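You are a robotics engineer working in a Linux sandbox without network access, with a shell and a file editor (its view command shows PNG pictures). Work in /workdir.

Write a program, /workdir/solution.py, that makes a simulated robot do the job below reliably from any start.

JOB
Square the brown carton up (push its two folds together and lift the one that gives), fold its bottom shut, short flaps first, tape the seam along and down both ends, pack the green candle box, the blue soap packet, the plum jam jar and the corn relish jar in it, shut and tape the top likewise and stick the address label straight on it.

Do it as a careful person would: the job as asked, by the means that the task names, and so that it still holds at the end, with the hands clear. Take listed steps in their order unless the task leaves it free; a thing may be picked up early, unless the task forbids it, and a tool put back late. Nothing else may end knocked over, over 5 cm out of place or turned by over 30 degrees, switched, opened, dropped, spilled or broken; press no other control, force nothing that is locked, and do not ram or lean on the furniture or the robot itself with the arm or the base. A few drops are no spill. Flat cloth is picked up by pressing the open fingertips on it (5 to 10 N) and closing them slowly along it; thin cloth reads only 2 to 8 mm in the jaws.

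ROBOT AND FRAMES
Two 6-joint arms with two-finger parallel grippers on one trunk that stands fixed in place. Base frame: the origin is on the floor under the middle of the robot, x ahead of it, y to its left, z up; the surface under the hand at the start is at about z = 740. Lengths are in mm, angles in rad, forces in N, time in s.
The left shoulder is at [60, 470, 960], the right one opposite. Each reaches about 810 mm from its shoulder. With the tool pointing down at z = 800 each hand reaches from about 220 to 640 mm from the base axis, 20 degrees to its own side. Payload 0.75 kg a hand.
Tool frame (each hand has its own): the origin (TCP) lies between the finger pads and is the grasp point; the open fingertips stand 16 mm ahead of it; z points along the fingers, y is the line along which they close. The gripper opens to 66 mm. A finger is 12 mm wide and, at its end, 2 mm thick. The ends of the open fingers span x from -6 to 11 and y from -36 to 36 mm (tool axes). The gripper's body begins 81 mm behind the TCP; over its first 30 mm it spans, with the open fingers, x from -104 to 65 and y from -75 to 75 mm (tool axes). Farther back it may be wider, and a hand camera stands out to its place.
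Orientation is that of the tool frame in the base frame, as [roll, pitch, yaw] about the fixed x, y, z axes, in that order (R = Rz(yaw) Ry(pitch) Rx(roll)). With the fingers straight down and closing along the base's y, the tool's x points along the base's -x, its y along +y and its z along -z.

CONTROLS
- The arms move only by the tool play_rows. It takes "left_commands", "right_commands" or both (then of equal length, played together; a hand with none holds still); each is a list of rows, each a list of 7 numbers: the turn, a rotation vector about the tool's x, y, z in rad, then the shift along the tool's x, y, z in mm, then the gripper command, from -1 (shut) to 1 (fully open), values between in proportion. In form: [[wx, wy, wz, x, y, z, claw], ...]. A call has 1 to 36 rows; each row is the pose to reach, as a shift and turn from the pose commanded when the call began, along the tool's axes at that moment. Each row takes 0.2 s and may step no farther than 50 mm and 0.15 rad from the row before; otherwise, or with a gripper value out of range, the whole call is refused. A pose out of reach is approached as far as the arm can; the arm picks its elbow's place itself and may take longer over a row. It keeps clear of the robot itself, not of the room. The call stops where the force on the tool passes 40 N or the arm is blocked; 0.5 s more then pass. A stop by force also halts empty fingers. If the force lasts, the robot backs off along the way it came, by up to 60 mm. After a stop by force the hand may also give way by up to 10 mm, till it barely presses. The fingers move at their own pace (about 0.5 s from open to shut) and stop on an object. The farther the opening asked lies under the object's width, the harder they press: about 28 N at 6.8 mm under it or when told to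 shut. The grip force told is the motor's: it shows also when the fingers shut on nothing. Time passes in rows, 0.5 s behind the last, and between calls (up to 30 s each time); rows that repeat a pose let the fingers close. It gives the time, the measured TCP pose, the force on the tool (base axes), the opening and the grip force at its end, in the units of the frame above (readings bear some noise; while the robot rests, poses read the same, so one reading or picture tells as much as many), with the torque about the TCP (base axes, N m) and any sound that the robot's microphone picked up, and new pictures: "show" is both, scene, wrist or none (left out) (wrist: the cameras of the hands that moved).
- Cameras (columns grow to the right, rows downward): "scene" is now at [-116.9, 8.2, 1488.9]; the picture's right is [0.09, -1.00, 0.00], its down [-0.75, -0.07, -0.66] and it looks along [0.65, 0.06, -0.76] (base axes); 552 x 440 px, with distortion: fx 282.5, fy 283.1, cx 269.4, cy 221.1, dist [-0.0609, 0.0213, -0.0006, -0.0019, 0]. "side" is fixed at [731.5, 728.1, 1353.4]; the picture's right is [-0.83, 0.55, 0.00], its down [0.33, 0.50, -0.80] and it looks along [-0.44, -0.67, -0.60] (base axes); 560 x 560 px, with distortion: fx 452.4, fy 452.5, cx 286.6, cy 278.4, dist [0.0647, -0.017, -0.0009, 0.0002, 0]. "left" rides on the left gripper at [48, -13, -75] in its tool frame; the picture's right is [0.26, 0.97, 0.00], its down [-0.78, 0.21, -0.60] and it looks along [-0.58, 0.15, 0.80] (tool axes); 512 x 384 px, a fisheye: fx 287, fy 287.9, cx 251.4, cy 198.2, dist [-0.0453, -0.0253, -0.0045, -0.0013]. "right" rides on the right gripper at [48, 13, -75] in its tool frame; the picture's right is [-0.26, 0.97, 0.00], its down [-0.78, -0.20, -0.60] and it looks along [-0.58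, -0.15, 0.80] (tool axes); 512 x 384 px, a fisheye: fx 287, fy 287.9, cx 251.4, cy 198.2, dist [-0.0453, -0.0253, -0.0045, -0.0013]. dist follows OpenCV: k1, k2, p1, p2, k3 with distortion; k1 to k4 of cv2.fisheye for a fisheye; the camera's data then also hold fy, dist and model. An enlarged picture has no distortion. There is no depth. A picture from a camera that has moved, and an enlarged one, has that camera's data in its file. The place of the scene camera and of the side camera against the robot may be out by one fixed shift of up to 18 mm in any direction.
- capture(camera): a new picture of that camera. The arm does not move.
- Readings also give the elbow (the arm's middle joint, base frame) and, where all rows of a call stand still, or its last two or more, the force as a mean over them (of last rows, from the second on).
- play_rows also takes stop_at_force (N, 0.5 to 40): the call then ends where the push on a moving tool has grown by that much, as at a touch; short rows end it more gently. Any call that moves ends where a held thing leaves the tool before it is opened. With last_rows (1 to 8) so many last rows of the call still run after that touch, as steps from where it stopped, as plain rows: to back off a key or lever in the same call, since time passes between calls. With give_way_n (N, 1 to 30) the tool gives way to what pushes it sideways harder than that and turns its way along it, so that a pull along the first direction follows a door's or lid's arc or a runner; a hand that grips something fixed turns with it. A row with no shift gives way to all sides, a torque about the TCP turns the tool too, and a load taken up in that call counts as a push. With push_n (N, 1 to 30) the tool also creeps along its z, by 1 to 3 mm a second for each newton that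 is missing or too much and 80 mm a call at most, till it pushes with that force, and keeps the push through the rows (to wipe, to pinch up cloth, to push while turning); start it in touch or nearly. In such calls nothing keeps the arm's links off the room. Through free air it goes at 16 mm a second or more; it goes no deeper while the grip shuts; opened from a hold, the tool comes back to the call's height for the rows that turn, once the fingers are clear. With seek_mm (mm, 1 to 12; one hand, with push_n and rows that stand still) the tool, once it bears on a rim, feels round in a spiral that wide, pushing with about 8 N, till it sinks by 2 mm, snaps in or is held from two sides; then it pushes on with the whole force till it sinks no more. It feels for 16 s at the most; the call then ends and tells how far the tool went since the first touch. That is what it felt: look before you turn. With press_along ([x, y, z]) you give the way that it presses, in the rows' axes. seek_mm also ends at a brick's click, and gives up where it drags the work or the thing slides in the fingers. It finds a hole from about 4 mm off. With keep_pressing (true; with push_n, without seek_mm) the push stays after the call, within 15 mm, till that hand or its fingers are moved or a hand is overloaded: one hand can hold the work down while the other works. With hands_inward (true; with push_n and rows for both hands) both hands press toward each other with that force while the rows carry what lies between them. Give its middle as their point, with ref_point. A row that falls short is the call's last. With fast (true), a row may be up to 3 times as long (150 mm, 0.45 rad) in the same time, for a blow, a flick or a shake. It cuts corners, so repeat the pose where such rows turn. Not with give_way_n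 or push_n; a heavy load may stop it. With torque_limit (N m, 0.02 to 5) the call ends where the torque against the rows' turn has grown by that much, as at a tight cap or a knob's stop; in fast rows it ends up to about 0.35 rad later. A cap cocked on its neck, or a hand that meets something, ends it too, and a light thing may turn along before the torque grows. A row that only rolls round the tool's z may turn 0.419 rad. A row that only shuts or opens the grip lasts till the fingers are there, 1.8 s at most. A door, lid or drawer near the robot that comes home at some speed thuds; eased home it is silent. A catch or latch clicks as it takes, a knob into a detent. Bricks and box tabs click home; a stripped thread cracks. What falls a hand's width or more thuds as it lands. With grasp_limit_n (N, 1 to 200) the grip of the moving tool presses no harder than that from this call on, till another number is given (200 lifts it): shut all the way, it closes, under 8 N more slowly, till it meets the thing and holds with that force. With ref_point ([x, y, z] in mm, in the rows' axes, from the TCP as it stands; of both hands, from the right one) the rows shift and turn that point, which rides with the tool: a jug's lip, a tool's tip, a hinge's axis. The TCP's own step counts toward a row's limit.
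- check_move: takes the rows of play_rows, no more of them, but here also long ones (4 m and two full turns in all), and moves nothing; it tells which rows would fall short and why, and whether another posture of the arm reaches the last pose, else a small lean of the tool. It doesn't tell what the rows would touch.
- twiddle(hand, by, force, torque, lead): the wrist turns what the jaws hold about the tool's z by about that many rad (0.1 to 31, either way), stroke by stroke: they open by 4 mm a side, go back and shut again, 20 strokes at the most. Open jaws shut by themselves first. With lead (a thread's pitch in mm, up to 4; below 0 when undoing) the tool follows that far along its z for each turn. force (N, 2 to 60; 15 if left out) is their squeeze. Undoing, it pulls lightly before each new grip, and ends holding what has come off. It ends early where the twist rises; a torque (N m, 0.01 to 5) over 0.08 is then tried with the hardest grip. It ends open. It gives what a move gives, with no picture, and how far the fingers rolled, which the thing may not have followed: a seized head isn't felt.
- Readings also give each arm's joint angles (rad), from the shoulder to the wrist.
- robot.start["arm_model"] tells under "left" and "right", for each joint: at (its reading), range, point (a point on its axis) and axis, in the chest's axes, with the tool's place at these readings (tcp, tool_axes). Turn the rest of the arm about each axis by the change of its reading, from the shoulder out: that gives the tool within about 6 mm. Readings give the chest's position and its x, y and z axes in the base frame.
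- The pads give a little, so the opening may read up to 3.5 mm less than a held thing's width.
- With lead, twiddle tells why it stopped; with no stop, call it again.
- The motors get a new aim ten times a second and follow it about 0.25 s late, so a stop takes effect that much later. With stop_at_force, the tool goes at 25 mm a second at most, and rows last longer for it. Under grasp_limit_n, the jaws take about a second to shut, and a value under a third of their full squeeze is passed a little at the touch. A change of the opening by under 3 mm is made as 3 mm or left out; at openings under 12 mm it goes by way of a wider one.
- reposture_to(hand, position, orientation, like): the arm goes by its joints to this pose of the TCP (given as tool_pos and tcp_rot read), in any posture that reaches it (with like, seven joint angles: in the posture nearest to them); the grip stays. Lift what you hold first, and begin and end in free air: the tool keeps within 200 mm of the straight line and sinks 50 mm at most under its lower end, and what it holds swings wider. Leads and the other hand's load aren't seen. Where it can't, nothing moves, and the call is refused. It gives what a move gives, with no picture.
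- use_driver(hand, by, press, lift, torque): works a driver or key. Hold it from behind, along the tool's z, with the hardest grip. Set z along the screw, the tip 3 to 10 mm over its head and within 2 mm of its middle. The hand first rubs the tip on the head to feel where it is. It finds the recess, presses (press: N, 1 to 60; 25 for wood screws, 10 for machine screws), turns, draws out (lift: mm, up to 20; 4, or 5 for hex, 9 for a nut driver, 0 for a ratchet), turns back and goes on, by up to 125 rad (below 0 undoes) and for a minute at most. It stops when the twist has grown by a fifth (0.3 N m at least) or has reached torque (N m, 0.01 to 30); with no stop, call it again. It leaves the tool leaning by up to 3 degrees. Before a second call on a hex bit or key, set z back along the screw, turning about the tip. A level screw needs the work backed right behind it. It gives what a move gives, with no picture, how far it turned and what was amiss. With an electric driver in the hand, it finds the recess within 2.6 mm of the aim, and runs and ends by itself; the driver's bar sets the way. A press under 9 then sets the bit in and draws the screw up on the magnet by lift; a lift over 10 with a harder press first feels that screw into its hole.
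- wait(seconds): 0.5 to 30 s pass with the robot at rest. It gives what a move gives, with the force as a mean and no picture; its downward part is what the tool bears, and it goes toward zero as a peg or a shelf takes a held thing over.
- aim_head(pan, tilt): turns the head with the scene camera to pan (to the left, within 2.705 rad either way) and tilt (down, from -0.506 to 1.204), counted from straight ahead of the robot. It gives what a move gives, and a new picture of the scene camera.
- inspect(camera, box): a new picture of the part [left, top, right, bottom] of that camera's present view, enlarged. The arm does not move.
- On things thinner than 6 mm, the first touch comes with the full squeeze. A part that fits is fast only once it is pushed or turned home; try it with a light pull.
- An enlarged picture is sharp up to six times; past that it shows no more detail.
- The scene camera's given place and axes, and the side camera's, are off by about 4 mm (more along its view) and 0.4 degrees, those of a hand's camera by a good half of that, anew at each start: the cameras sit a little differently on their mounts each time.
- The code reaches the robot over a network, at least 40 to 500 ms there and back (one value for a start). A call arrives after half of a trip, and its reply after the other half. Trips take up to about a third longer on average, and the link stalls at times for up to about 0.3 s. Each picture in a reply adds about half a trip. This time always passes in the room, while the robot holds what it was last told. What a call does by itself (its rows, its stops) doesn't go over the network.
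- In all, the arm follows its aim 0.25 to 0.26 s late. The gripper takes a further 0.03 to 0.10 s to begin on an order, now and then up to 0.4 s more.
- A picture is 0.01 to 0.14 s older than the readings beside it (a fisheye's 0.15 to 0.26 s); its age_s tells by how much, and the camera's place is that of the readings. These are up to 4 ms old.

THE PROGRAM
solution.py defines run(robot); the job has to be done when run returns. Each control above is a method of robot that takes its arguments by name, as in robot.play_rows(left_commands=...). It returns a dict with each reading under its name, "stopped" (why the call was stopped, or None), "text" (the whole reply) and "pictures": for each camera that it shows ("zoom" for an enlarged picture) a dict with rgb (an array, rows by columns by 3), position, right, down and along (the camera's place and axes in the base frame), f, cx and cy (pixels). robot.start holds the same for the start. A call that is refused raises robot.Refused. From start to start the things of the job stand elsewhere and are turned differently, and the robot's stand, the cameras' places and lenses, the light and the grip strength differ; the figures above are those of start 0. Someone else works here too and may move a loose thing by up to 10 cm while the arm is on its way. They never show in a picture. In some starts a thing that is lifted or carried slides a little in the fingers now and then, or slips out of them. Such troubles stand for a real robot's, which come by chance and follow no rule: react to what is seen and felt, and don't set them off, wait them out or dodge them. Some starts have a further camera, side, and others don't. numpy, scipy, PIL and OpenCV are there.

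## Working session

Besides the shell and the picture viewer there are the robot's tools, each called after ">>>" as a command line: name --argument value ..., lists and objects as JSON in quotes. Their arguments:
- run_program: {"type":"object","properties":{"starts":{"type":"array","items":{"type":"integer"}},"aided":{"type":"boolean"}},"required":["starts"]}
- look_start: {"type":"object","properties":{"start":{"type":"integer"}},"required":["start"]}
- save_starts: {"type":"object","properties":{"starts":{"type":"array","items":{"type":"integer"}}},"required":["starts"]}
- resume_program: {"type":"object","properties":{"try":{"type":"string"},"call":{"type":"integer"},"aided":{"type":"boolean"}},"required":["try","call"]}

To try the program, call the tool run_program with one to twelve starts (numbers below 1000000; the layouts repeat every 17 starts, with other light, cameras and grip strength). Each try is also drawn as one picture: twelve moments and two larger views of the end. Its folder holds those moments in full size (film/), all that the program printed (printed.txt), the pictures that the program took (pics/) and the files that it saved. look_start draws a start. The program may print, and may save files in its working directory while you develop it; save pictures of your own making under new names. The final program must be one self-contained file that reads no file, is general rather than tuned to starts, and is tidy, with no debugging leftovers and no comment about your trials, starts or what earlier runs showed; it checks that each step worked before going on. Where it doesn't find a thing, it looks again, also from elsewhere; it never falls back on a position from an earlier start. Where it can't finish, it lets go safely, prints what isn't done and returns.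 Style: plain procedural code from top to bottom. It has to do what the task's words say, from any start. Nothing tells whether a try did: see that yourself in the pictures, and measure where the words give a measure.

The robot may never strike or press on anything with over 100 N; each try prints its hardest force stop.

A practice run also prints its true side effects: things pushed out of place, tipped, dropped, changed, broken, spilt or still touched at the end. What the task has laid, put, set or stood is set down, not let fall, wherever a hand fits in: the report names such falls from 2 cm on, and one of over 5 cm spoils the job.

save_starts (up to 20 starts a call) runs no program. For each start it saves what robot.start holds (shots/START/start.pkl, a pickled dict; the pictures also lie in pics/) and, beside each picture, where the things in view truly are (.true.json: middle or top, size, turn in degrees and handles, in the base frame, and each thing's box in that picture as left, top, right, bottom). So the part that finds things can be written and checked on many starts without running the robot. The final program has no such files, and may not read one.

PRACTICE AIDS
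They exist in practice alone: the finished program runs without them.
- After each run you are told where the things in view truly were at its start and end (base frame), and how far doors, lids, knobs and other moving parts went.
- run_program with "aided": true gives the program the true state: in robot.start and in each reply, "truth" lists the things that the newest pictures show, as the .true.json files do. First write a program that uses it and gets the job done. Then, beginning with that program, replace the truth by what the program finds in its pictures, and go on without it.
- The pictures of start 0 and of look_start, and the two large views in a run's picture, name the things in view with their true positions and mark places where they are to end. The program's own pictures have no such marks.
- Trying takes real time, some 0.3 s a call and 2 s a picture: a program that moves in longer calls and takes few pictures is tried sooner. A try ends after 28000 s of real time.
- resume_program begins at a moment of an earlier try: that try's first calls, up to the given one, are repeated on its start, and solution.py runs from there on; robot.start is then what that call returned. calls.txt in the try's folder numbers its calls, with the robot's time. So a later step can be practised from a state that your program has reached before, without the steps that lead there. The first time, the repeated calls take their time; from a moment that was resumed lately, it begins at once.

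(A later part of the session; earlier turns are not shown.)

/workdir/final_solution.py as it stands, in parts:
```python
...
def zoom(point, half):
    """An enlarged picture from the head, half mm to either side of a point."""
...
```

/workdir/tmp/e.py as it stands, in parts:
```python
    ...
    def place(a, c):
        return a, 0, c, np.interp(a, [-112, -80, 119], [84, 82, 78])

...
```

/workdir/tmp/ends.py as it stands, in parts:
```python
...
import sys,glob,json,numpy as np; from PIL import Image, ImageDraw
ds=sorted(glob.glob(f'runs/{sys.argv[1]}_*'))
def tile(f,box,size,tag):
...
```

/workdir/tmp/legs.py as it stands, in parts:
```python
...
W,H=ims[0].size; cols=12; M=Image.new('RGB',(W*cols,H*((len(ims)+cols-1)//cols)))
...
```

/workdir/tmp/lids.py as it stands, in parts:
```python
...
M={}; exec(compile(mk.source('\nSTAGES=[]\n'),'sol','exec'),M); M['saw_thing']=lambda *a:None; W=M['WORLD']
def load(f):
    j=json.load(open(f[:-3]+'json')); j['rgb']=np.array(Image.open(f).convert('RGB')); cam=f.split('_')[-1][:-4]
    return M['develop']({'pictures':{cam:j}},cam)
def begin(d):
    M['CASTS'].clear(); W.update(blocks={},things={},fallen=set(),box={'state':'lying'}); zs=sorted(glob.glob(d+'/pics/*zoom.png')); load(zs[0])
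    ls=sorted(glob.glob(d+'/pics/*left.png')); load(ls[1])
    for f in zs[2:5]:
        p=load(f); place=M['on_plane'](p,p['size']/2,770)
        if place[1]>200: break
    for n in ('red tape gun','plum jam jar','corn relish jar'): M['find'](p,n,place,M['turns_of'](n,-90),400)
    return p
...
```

View /workdir/tmp/m.png

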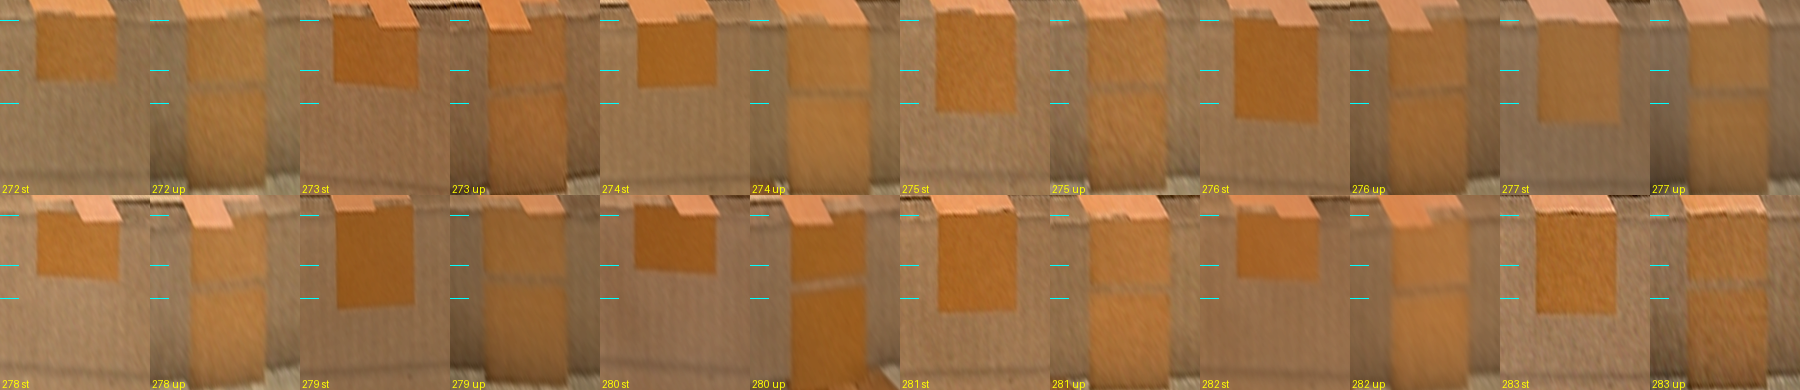

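View /workdir/tmp/m2.png

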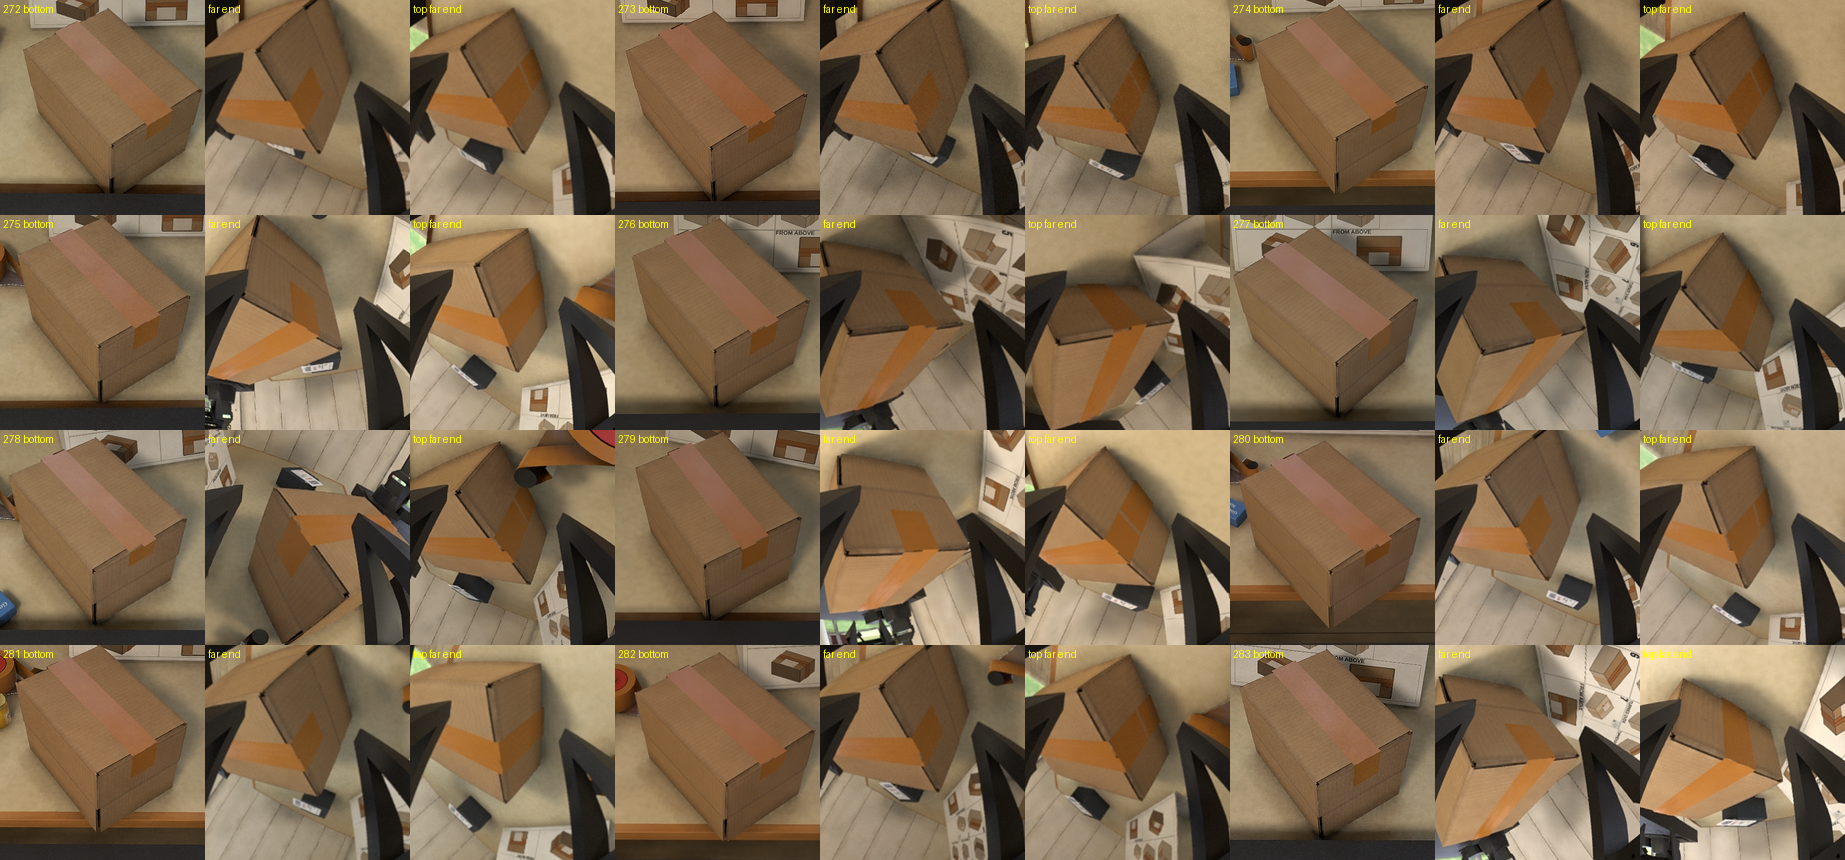

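```bash
cd /workdir && export OMP_NUM_THREADS=1 && grep -n "line(" tmp/legs.py | cut -c1-200; python3 tmp/ends.py 149 >/dev/null; cat > tmp/gunend.py <<'E'
import sys,glob,json,numpy as np; from PIL import Image, ImageDraw
exec(open('tmp/lids.py').read().split("def begin")[0])
tiles=[]
for d in sorted(glob.glob(f'runs/{sys.argv[1]}_*')):
    M['CASTS'].clear(); W.update(blocks={},things={},fallen={},box={'state':'lying'}); zs=sorted(glob.glob(d+'/pics/*zoom.png')); load(zs[0]); out=[]
    for f in zs[2:5]:
        p=load(f); place=M['on_plane'](p,p['size']/2,770)
        if place[1]>200: break
    for q in (p,load(zs[-1])):
        n='red tape gun'; m=M['find'](q,n,place,M['turns_of'](n,-90),400); out.append((*W['things'][n],m))
    print(d[-3:],'gun moved',np.linalg.norm(out[0][0]-out[1][0]).round(),'turned',round(out[1][1]-out[0][1]),'match',round(out[0][2],2),round(out[1][2],2), 'printed', open(d+'/printed.txt').read().strip().replace('\n',' | ')[:110])
    tiles.append(Image.open(sorted(glob.glob(d+'/film/*.png'))[-1]).convert('RGB').resize((400,330))); ImageDraw.Draw(tiles[-1]).text((3,3),d[-3:],fill=(255,255,0))
m=Image.new('RGB',(1600,990))
for i,t in enumerate(tiles): m.paste(t,(i%4*400,i//4*330))
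m.save('tmp/m3.png')
E
python3 tmp/gunend.py 149
```

```text
28:        for c in (0,30,50): D.line([(0,(12+c)/0.6),(18,(12+c)/0.6)],fill=(0,255,255))
272 gun moved 3.0 turned 1 match 0.72 0.71 printed The carton is packed, taped and labelled.
273 gun moved 6.0 turned 1 match 0.72 0.72 printed The carton is packed, taped and labelled.
274 gun moved 14.0 turned 2 match 0.72 0.71 printed The carton is packed, taped and labelled.
275 gun moved 9.0 turned 2 match 0.71 0.7 printed The carton is packed, taped and labelled.
276 gun moved 7.0 turned 0 match 0.77 0.73 printed seal: stopped in row 5 (left hand): the arm was blocked; the commanded pose is now the measured one | The cart
277 gun moved 31.0 turned -9 match 0.76 0.76 printed The carton is packed, taped and labelled.
278 gun moved 5.0 turned 1 match 0.73 0.7 printed The carton is packed, taped and labelled.
279 gun moved 4.0 turned 1 match 0.73 0.73 printed The carton is packed, taped and labelled.
280 gun moved 20.0 turned -1 match 0.72 0.72 printed The carton is packed, taped and labelled.
281 gun moved 20.0 turned -1 match 0.73 0.71 printed The carton is packed, taped and labelled.
282 gun moved 16.0 turned 1 match 0.74 0.7 printed The carton is packed, taped and labelled.
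283 gun moved 4.0 turned 1 match 0.71 0.73 printed The carton is packed, taped and labelled.
```

View /workdir/tmp/m.png

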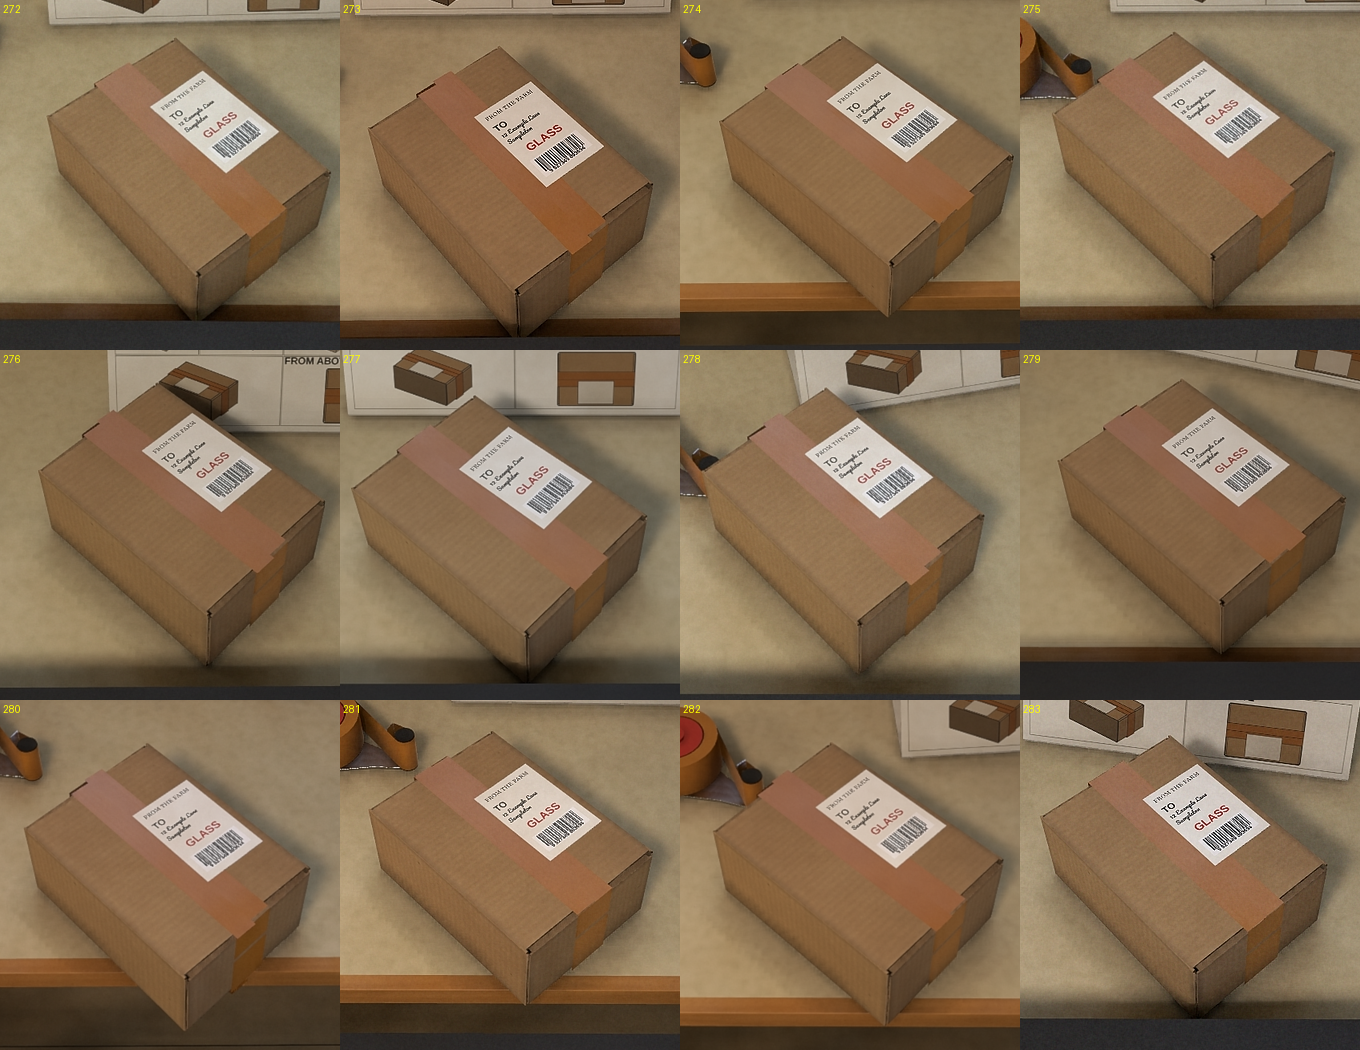

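View /workdir/tmp/m3.png

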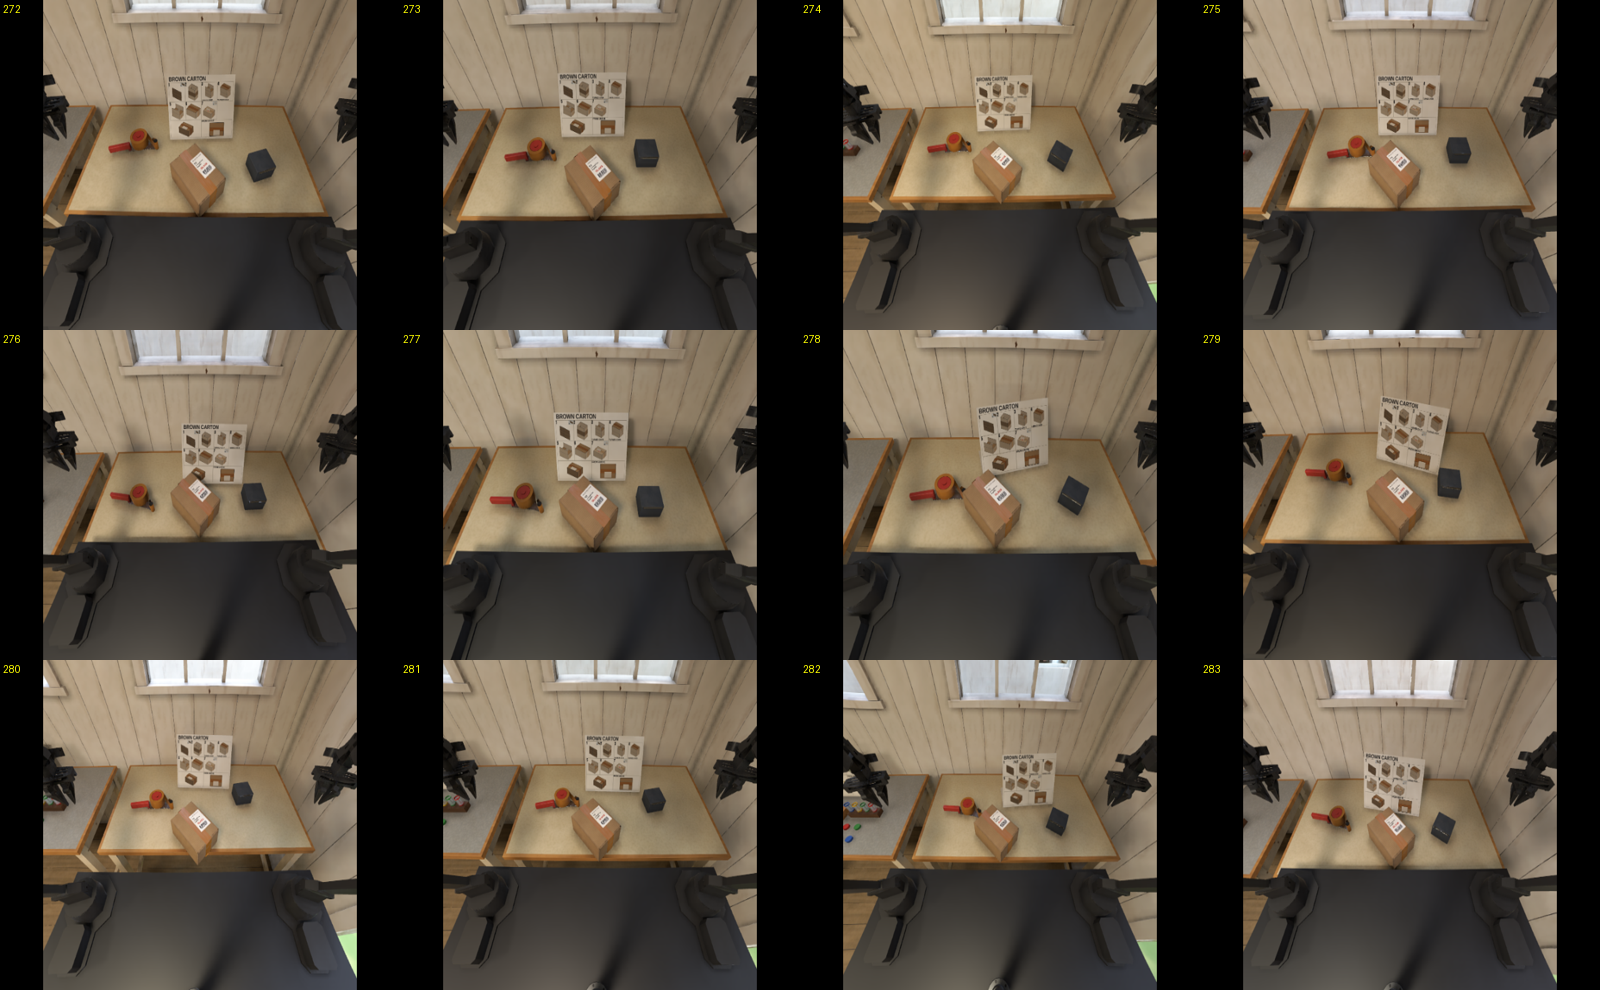

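>>> run_program --starts '[270,271,284,285,286,287,288,301,302,303,304,305]'

```text
start 270: the program ran to its end; ended at 1097 s after 593 calls; force stops 0; side effects: none; picture: runs/150_start270/film.png
truly, at the start (base frame, mm): brown carton middle [345.0, 48.0, 742.0], turned -75.0 degrees; green candle box middle [300.0, 455.0, 760.0], turned -8.0 degrees; brown carton inside top [302.0, 36.0, 828.0], turned -75.0 degrees; blue soap packet middle [450.0, 298.0, 755.0], turned -113.0 degrees; plum jam jar middle [313.0, 335.0, 773.0], turned -75.0 degrees; corn relish jar middle [274.0, 252.0, 773.0], turned -113.0 degrees; address label middle [401.0, -343.0, 815.0], turned -126.0 degrees; brown carton back wall middle [389.0, -116.0, 752.0], turned to 178.0 degrees (shut 90.0, open 0.0); brown carton left wall middle [336.0, 81.0, 749.0], turned to 2.0 degrees (shut 90.0, open 0.0); brown carton front bottom flap middle [254.0, 23.0, 742.0], turned to 0.0 degrees (shut 90.0, open 0.0); brown carton back bottom flap middle [299.0, -141.0, 752.0], turned to 0.0 degrees (shut 90.0, open 0.0); brown carton left bottom flap middle [249.0, 58.0, 749.0], turned to 0.0 degrees (shut 90.0, open 0.0); brown carton front top flap middle [435.0, 72.0, 742.0], turned to 0.0 degrees (shut 90.0, open 0.0); brown carton right wall middle [398.0, -151.0, 745.0], turned to 2.0 degrees (shut 90.0, open 0.0); brown carton back top flap middle [480.0, -92.0, 752.0], turned to 0.0 degrees (shut 90.0, open 0.0); brown carton left top flap middle [422.0, 105.0, 749.0], turned to 0.0 degrees (shut 90.0, open 0.0)
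truly, at the end (base frame, mm): brown carton middle [312.0, 79.0, 792.0], turned 43.0 degrees; green candle box middle [440.0, -6.0, 767.0], turned -139.0 degrees; brown carton inside top [371.0, 15.0, 748.0], turned 43.0 degrees; blue soap packet middle [440.0, 0.0, 802.0], turned 45.0 degrees; plum jam jar middle [405.0, 74.0, 781.0], turned -97.0 degrees; corn relish jar middle [351.0, 28.0, 777.0], turned -131.0 degrees; address label middle [402.0, -16.0, 845.0], turned -46.0 degrees; label feeder middle [421.0, -358.0, 777.0], turned -126.0 degrees
truly, parts that move: brown carton back wall turns from 90 (shut) to 0 (open) degrees: 178 at the start, 45 to 178 on the way, 89.7 at the end; brown carton left wall turns from 90 (shut) to 0 (open) degrees: 2 at the start, 2 to 135 on the way, 90.3 at the end; brown carton front bottom flap turns from 90 (shut) to 0 (open) degrees: 0 at the start, -1.1 to 91.1 on the way, 90 at the end; brown carton back bottom flap turns from 90 (shut) to 0 (open) degrees: 0 at the start, -13.6 to 90.9 on the way, 90 at the end; brown carton left bottom flap turns from 90 (shut) to 0 (open) degrees: 0 at the start, 0 to 172 on the way, 98.8 at the end; brown carton front top flap turns from 90 (shut) to 0 (open) degrees: 0 at the start, -84.8 to 90.3 on the way, 90.1 at the end; brown carton right wall turns from 90 (shut) to 0 (open) degrees: 2 at the start, 2 to 135 on the way, 90.3 at the end; brown carton back top flap turns from 90 (shut) to 0 (open) degrees: 0 at the start, -82.5 to 90.4 on the way, 90.2 at the end
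The carton is packed, taped and labelled.

start 271: the program ran to its end; ended at 1096 s after 609 calls; force stops 0; side effects: none; picture: runs/150_start271/film.png
truly, at the start (base frame, mm): brown carton middle [359.0, 124.0, 742.0], turned -88.0 degrees; green candle box middle [450.0, 439.0, 760.0], turned -88.0 degrees; brown carton inside top [315.0, 122.0, 828.0], turned -88.0 degrees; blue soap packet middle [396.0, 326.0, 755.0], turned 16.0 degrees; plum jam jar middle [299.0, 486.0, 773.0], turned -104.0 degrees; corn relish jar middle [288.0, 373.0, 773.0], turned 111.0 degrees; address label middle [448.0, -246.0, 815.0], turned -77.0 degrees; brown carton back bottom flap middle [272.0, -49.0, 752.0], turned to 0.0 degrees (shut 90.0, open 0.0); brown carton back wall middle [365.0, -46.0, 752.0], turned to 178.0 degrees (shut 90.0, open 0.0); brown carton front bottom flap middle [266.0, 121.0, 742.0], turned to 0.0 degrees (shut 90.0, open 0.0); brown carton left bottom flap middle [268.0, 156.0, 749.0], turned to 0.0 degrees (shut 90.0, open 0.0); brown carton left wall middle [358.0, 159.0, 749.0], turned to 2.0 degrees (shut 90.0, open 0.0); brown carton back top flap middle [459.0, -42.0, 752.0], turned to 0.0 degrees (shut 90.0, open 0.0); brown carton front top flap middle [453.0, 127.0, 742.0], turned to 0.0 degrees (shut 90.0, open 0.0); brown carton left top flap middle [448.0, 162.0, 749.0], turned to 0.0 degrees (shut 90.0, open 0.0); red tape gun middle [585.0, 490.0, 769.0], turned -95.0 degrees
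truly, at the end (base frame, mm): brown carton middle [297.0, 107.0, 792.0], turned 36.0 degrees; green candle box middle [405.0, 12.0, 767.0], turned 35.0 degrees; brown carton inside top [347.0, 36.0, 748.0], turned 36.0 degrees; blue soap packet middle [412.0, 9.0, 802.0], turned 35.0 degrees; plum jam jar middle [390.0, 91.0, 781.0], turned -129.0 degrees; corn relish jar middle [336.0, 56.0, 777.0], turned 117.0 degrees; address label middle [373.0, 6.0, 845.0], turned -53.0 degrees; red tape gun middle [586.0, 499.0, 769.0], turned -95.0 degrees
truly, parts that move: brown carton back bottom flap turns from 90 (shut) to 0 (open) degrees: 0 at the start, -14.4 to 90.3 on the way, 90 at the end; brown carton back wall turns from 90 (shut) to 0 (open) degrees: 178 at the start, 45 to 178 on the way, 91.6 at the end; brown carton front bottom flap turns from 90 (shut) to 0 (open) degrees: 0 at the start, -0.4 to 90.4 on the way, 90 at the end; brown carton left bottom flap turns from 90 (shut) to 0 (open) degrees: 0 at the start, 0 to 172 on the way, 89.7 at the end; brown carton left wall turns from 90 (shut) to 0 (open) degrees: 2 at the start, 2 to 135 on the way, 88.4 at the end; brown carton back top flap turns from 90 (shut) to 0 (open) degrees: 0 at the start, -80.2 to 90.3 on the way, 90.2 at the end; brown carton front top flap turns from 90 (shut) to 0 (open) degrees: 0 at the start, -86 to 90.3 on the way, 90.1 at the end; brown carton left top flap turns from 90 (shut) to 0 (open) degrees: 0 at the start, 0 to 159.3 on the way, 90.1 at the end
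The carton is packed, taped and labelled.

start 284: the program ran to its end; ended at 1070 s after 564 calls; force stops 0; side effects: none; picture: runs/150_start284/film.png
truly, at the start (base frame, mm): brown carton middle [393.0, 115.0, 742.0], turned -89.0 degrees; green candle box middle [403.0, 466.0, 760.0], turned 85.0 degrees; brown carton inside top [349.0, 114.0, 828.0], turned -89.0 degrees; blue soap packet middle [370.0, 341.0, 755.0], turned 16.0 degrees; plum jam jar middle [307.0, 489.0, 773.0], turned -89.0 degrees; corn relish jar middle [279.0, 276.0, 773.0], turned -155.0 degrees; address label middle [428.0, -322.0, 815.0], turned -59.0 degrees; brown carton back bottom flap middle [303.0, -57.0, 752.0], turned to 0.0 degrees (shut 90.0, open 0.0); brown carton front bottom flap middle [299.0, 113.0, 742.0], turned to 0.0 degrees (shut 90.0, open 0.0); brown carton left bottom flap middle [303.0, 148.0, 749.0], turned to 0.0 degrees (shut 90.0, open 0.0); brown carton back wall middle [397.0, -55.0, 752.0], turned to 178.0 degrees (shut 90.0, open 0.0); brown carton left wall middle [393.0, 150.0, 749.0], turned to 2.0 degrees (shut 90.0, open 0.0); brown carton back top flap middle [490.0, -53.0, 752.0], turned to 0.0 degrees (shut 90.0, open 0.0); brown carton front top flap middle [487.0, 117.0, 742.0], turned to 0.0 degrees (shut 90.0, open 0.0); brown carton left top flap middle [483.0, 152.0, 749.0], turned to 0.0 degrees (shut 90.0, open 0.0); red tape gun middle [551.0, 402.0, 769.0], turned -88.0 degrees
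truly, at the end (base frame, mm): brown carton middle [316.0, 71.0, 792.0], turned 42.0 degrees; green candle box middle [438.0, -9.0, 767.0], turned -138.0 degrees; brown carton inside top [374.0, 7.0, 748.0], turned 42.0 degrees; blue soap packet middle [437.0, -17.0, 802.0], turned 41.0 degrees; plum jam jar middle [411.0, 67.0, 781.0], turned -136.0 degrees; corn relish jar middle [361.0, 21.0, 777.0], turned -112.0 degrees; address label middle [406.0, -24.0, 845.0], turned -48.0 degrees; label feeder middle [450.0, -308.0, 777.0], turned -59.0 degrees; red tape gun middle [545.0, 405.0, 769.0], turned -87.0 degrees
truly, parts that move: brown carton back bottom flap turns from 90 (shut) to 0 (open) degrees: 0 at the start, -13.3 to 90.4 on the way, 90 at the end; brown carton front bottom flap turns from 90 (shut) to 0 (open) degrees: 0 at the start, -0.7 to 90.4 on the way, 90 at the end; brown carton left bottom flap turns from 90 (shut) to 0 (open) degrees: 0 at the start, 0 to 172 on the way, 89.7 at the end; brown carton back wall turns from 90 (shut) to 0 (open) degrees: 178 at the start, 45 to 178 on the way, 91.2 at the end; brown carton left wall turns from 90 (shut) to 0 (open) degrees: 2 at the start, 2 to 135 on the way, 88.8 at the end; brown carton back top flap turns from 90 (shut) to 0 (open) degrees: 0 at the start, -80.5 to 90.4 on the way, 90.2 at the end; brown carton front top flap turns from 90 (shut) to 0 (open) degrees: 0 at the start, -86.6 to 90.3 on the way, 90.1 at the end; brown carton left top flap turns from 90 (shut) to 0 (open) degrees: 0 at the start, 0 to 161.9 on the way, 91.9 at the end
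pack: stopped in row 6 (left hand): the held thing left the tool; the commanded pose is now the measured one
The carton is packed, taped and labelled.

start 285: the program ran to its end; ended at 1120 s after 601 calls; force stops 0; side effects: none; picture: runs/150_start285/film.png
truly, at the start (base frame, mm): green candle box middle [461.0, 463.0, 760.0], turned -77.0 degrees; brown carton inside top [425.0, 98.0, 828.0], turned -109.0 degrees; blue soap packet middle [373.0, 302.0, 755.0], turned 78.0 degrees; plum jam jar middle [478.0, 327.0, 773.0], turned 92.0 degrees; corn relish jar middle [337.0, 486.0, 773.0], turned 129.0 degrees; address label middle [430.0, -314.0, 815.0], turned -68.0 degrees; brown carton back bottom flap middle [324.0, -47.0, 752.0], turned to 0.0 degrees (shut 90.0, open 0.0); brown carton back wall middle [413.0, -77.0, 752.0], turned to 178.0 degrees (shut 90.0, open 0.0); brown carton right bottom flap middle [316.0, -82.0, 745.0], turned to -0.0 degrees (shut 90.0, open 0.0); brown carton front bottom flap middle [379.0, 114.0, 742.0], turned to 0.0 degrees (shut 90.0, open 0.0); brown carton left bottom flap middle [394.0, 146.0, 749.0], turned to 0.0 degrees (shut 90.0, open 0.0); brown carton left wall middle [479.0, 117.0, 749.0], turned to 2.0 degrees (shut 90.0, open 0.0); brown carton back top flap middle [502.0, -108.0, 752.0], turned to 0.0 degrees (shut 90.0, open 0.0); brown carton front top flap middle [556.0, 53.0, 742.0], turned to 0.0 degrees (shut 90.0, open 0.0); brown carton left top flap middle [564.0, 87.0, 749.0], turned to 0.0 degrees (shut 90.0, open 0.0); red tape gun middle [603.0, 406.0, 769.0], turned -88.0 degrees
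truly, at the end (base frame, mm): brown carton middle [346.0, 67.0, 792.0], turned 46.0 degrees; green candle box middle [470.0, -2.0, 767.0], turned 47.0 degrees; brown carton inside top [409.0, 7.0, 748.0], turned 46.0 degrees; plum jam jar middle [442.0, 72.0, 781.0], turned 81.0 degrees; corn relish jar middle [396.0, 26.0, 777.0], turned 116.0 degrees; address label middle [444.0, -19.0, 845.0], turned -43.0 degrees; label feeder middle [454.0, -304.0, 777.0], turned -68.0 degrees
truly, parts that move: brown carton back bottom flap turns from 90 (shut) to 0 (open) degrees: 0 at the start, -13.4 to 90.5 on the way, 90 at the end; brown carton back wall turns from 90 (shut) to 0 (open) degrees: 178 at the start, 45 to 178 on the way, 89.6 at the end; brown carton right bottom flap turns from 90 (shut) to 0 (open) degrees: -0 at the start, -0 to 172 on the way, 89.7 at the end; brown carton front bottom flap turns from 90 (shut) to 0 (open) degrees: 0 at the start, -1.2 to 90.7 on the way, 90 at the end; brown carton left bottom flap turns from 90 (shut) to 0 (open) degrees: 0 at the start, 0 to 172 on the way, 90.2 at the end; brown carton left wall turns from 90 (shut) to 0 (open) degrees: 2 at the start, 2 to 135 on the way, 90.4 at the end; brown carton back top flap turns from 90 (shut) to 0 (open) degrees: 0 at the start, -78.6 to 90.3 on the way, 90.2 at the end; brown carton front top flap turns from 90 (shut) to 0 (open) degrees: 0 at the start, -86.6 to 90.3 on the way, 90.1 at the end
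seal: the left hand cannot reach [ 727.  242. 1062.]
The carton is packed, taped and labelled.

start 286: the program ran to its end; ended at 1202 s after 588 calls; force stops 0; side effects: none; picture: runs/150_start286/film.png
truly, at the start (base frame, mm): brown carton middle [348.0, -29.0, 742.0], turned -78.0 degrees; green candle box middle [390.0, 375.0, 760.0], turned 84.0 degrees; brown carton inside top [305.0, -39.0, 828.0], turned -78.0 degrees; blue soap packet middle [288.0, 239.0, 755.0], turned 179.0 degrees; plum jam jar middle [315.0, 392.0, 773.0], turned -75.0 degrees; corn relish jar middle [335.0, 171.0, 773.0], turned -80.0 degrees; address label middle [536.0, -420.0, 815.0], turned -112.0 degrees; brown carton left wall middle [341.0, 5.0, 749.0], turned to 2.0 degrees (shut 90.0, open 0.0); brown carton front bottom flap middle [257.0, -50.0, 742.0], turned to 0.0 degrees (shut 90.0, open 0.0); brown carton back wall middle [385.0, -195.0, 752.0], turned to 178.0 degrees (shut 90.0, open 0.0); brown carton left bottom flap middle [253.0, -15.0, 749.0], turned to 0.0 degrees (shut 90.0, open 0.0); brown carton back bottom flap middle [293.0, -216.0, 752.0], turned to 0.0 degrees (shut 90.0, open 0.0); brown carton front top flap middle [440.0, -9.0, 742.0], turned to 0.0 degrees (shut 90.0, open 0.0); brown carton left top flap middle [428.0, 24.0, 749.0], turned to 0.0 degrees (shut 90.0, open 0.0); brown carton back top flap middle [476.0, -175.0, 752.0], turned to 0.0 degrees (shut 90.0, open 0.0); red tape gun middle [574.0, 343.0, 769.0], turned -61.0 degrees
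truly, at the end (base frame, mm): brown carton middle [320.0, 80.0, 792.0], turned 41.0 degrees; green candle box middle [443.0, 1.0, 767.0], turned 40.0 degrees; brown carton inside top [377.0, 14.0, 748.0], turned 41.0 degrees; blue soap packet middle [446.0, -3.0, 802.0], turned 42.0 degrees; plum jam jar middle [415.0, 77.0, 781.0], turned -94.0 degrees; corn relish jar middle [363.0, 31.0, 777.0], turned -38.0 degrees; address label middle [412.0, -15.0, 845.0], turned -48.0 degrees; label feeder middle [561.0, -430.0, 777.0], turned -112.0 degrees
truly, parts that move: brown carton left wall turns from 90 (shut) to 0 (open) degrees: 2 at the start, 2 to 135 on the way, 88.5 at the end; brown carton front bottom flap turns from 90 (shut) to 0 (open) degrees: 0 at the start, -2.1 to 90.5 on the way, 90 at the end; brown carton back wall turns from 90 (shut) to 0 (open) degrees: 178 at the start, 45 to 178 on the way, 91.5 at the end; brown carton left bottom flap turns from 90 (shut) to 0 (open) degrees: 0 at the start, 0 to 170.4 on the way, 89.7 at the end; brown carton back bottom flap turns from 90 (shut) to 0 (open) degrees: 0 at the start, -12.2 to 90.4 on the way, 90 at the end; brown carton front top flap turns from 90 (shut) to 0 (open) degrees: 0 at the start, -83.2 to 90.3 on the way, 90.1 at the end; brown carton left top flap turns from 90 (shut) to 0 (open) degrees: 0 at the start, 0 to 159.7 on the way, 90.7 at the end; brown carton back top flap turns from 90 (shut) to 0 (open) degrees: 0 at the start, -79.6 to 90.3 on the way, 90.2 at the end
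The carton is packed, taped and labelled.

start 287: the program ran to its end; ended at 1386 s after 594 calls; force stops 0; side effects: none; picture: runs/150_start287/film.png
truly, at the start (base frame, mm): brown carton middle [345.0, 48.0, 742.0], turned -75.0 degrees; green candle box middle [300.0, 455.0, 760.0], turned -8.0 degrees; brown carton inside top [302.0, 36.0, 828.0], turned -75.0 degrees; blue soap packet middle [450.0, 298.0, 755.0], turned -113.0 degrees; plum jam jar middle [313.0, 335.0, 773.0], turned -75.0 degrees; corn relish jar middle [274.0, 252.0, 773.0], turned -113.0 degrees; address label middle [401.0, -343.0, 815.0], turned -126.0 degrees; brown carton left wall middle [336.0, 81.0, 749.0], turned to 2.0 degrees (shut 90.0, open 0.0); brown carton front bottom flap middle [254.0, 23.0, 742.0], turned to 0.0 degrees (shut 90.0, open 0.0); brown carton left bottom flap middle [249.0, 58.0, 749.0], turned to 0.0 degrees (shut 90.0, open 0.0); brown carton front top flap middle [435.0, 72.0, 742.0], turned to 0.0 degrees (shut 90.0, open 0.0); brown carton back wall middle [389.0, -116.0, 752.0], turned to 178.0 degrees (shut 90.0, open 0.0); brown carton left top flap middle [422.0, 105.0, 749.0], turned to 0.0 degrees (shut 90.0, open 0.0); brown carton back bottom flap middle [299.0, -141.0, 752.0], turned to 0.0 degrees (shut 90.0, open 0.0); brown carton back top flap middle [480.0, -92.0, 752.0], turned to 0.0 degrees (shut 90.0, open 0.0); brown carton right wall middle [398.0, -151.0, 745.0], turned to 2.0 degrees (shut 90.0, open 0.0)
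truly, at the end (base frame, mm): brown carton middle [319.0, 81.0, 792.0], turned 40.0 degrees; green candle box middle [437.0, -2.0, 767.0], turned -139.0 degrees; brown carton inside top [374.0, 15.0, 748.0], turned 40.0 degrees; blue soap packet middle [437.0, -12.0, 801.0], turned 39.0 degrees; plum jam jar middle [413.0, 73.0, 781.0], turned -65.0 degrees; corn relish jar middle [357.0, 26.0, 777.0], turned -133.0 degrees; address label middle [409.0, -15.0, 845.0], turned -47.0 degrees; label feeder middle [421.0, -358.0, 777.0], turned -126.0 degrees
truly, parts that move: brown carton left wall turns from 90 (shut) to 0 (open) degrees: 2 at the start, 2 to 135 on the way, 88.3 at the end; brown carton front bottom flap turns from 90 (shut) to 0 (open) degrees: 0 at the start, -1 to 90.6 on the way, 90 at the end; brown carton left bottom flap turns from 90 (shut) to 0 (open) degrees: 0 at the start, 0 to 172 on the way, 92.5 at the end; brown carton front top flap turns from 90 (shut) to 0 (open) degrees: 0 at the start, -83.7 to 90.3 on the way, 90.1 at the end; brown carton back wall turns from 90 (shut) to 0 (open) degrees: 178 at the start, 45 to 178 on the way, 91.7 at the end; brown carton left top flap turns from 90 (shut) to 0 (open) degrees: 0 at the start, 0 to 162.9 on the way, 95.2 at the end; brown carton back bottom flap turns from 90 (shut) to 0 (open) degrees: 0 at the start, -13.7 to 90.4 on the way, 90 at the end; brown carton back top flap turns from 90 (shut) to 0 (open) degrees: 0 at the start, -82 to 90.7 on the way, 90.2 at the end
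The carton is packed, taped and labelled.

start 288: the program ran to its end; ended at 1062 s after 551 calls; force stops 0; side effects: none; picture: runs/150_start288/film.png
truly, at the start (base frame, mm): brown carton middle [359.0, 124.0, 742.0], turned -88.0 degrees; green candle box middle [450.0, 439.0, 760.0], turned -88.0 degrees; brown carton inside top [315.0, 122.0, 828.0], turned -88.0 degrees; blue soap packet middle [396.0, 326.0, 755.0], turned 16.0 degrees; plum jam jar middle [299.0, 486.0, 773.0], turned -104.0 degrees; corn relish jar middle [288.0, 373.0, 773.0], turned 111.0 degrees; address label middle [448.0, -246.0, 815.0], turned -77.0 degrees; brown carton back bottom flap middle [272.0, -49.0, 752.0], turned to 0.0 degrees (shut 90.0, open 0.0); brown carton front bottom flap middle [266.0, 121.0, 742.0], turned to 0.0 degrees (shut 90.0, open 0.0); brown carton left bottom flap middle [268.0, 156.0, 749.0], turned to 0.0 degrees (shut 90.0, open 0.0); brown carton back wall middle [365.0, -46.0, 752.0], turned to 178.0 degrees (shut 90.0, open 0.0); brown carton left wall middle [358.0, 159.0, 749.0], turned to 2.0 degrees (shut 90.0, open 0.0); brown carton right bottom flap middle [277.0, -84.0, 745.0], turned to -0.0 degrees (shut 90.0, open 0.0); brown carton right wall middle [367.0, -81.0, 745.0], turned to 2.0 degrees (shut 90.0, open 0.0); brown carton back top flap middle [459.0, -42.0, 752.0], turned to 0.0 degrees (shut 90.0, open 0.0); brown carton front top flap middle [453.0, 127.0, 742.0], turned to 0.0 degrees (shut 90.0, open 0.0)
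truly, at the end (base frame, mm): brown carton middle [301.0, 101.0, 792.0], turned 42.0 degrees; green candle box middle [421.0, 20.0, 767.0], turned 40.0 degrees; brown carton inside top [359.0, 37.0, 748.0], turned 42.0 degrees; blue soap packet middle [420.0, 16.0, 802.0], turned -140.0 degrees; plum jam jar middle [393.0, 98.0, 781.0], turned -122.0 degrees; corn relish jar middle [341.0, 51.0, 777.0], turned 121.0 degrees; address label middle [394.0, 9.0, 845.0], turned -46.0 degrees; red tape gun middle [586.0, 495.0, 769.0], turned -95.0 degrees
truly, parts that move: brown carton back bottom flap turns from 90 (shut) to 0 (open) degrees: 0 at the start, -17.9 to 90.3 on the way, 90 at the end; brown carton front bottom flap turns from 90 (shut) to 0 (open) degrees: 0 at the start, -0.3 to 90.4 on the way, 90 at the end; brown carton left bottom flap turns from 90 (shut) to 0 (open) degrees: 0 at the start, 0 to 172 on the way, 89.7 at the end; brown carton back wall turns from 90 (shut) to 0 (open) degrees: 178 at the start, 45 to 178 on the way, 91.8 at the end; brown carton left wall turns from 90 (shut) to 0 (open) degrees: 2 at the start, 2 to 135 on the way, 88.2 at the end; brown carton right bottom flap turns from 90 (shut) to 0 (open) degrees: -0 at the start, -0 to 171.5 on the way, 89.7 at the end; brown carton right wall turns from 90 (shut) to 0 (open) degrees: 2 at the start, 2 to 135 on the way, 88.2 at the end; brown carton back top flap turns from 90 (shut) to 0 (open) degrees: 0 at the start, -78.6 to 90.3 on the way, 90.2 at the end
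pack: stopped in row 5 (left hand): the held thing left the tool; the commanded pose is now the measured one
The carton is packed, taped and labelled.

start 301: the program ran to its end; ended at 1198 s after 555 calls; force stops 1, the hardest at 43 N; side effects: none; picture: runs/150_start301/film.png
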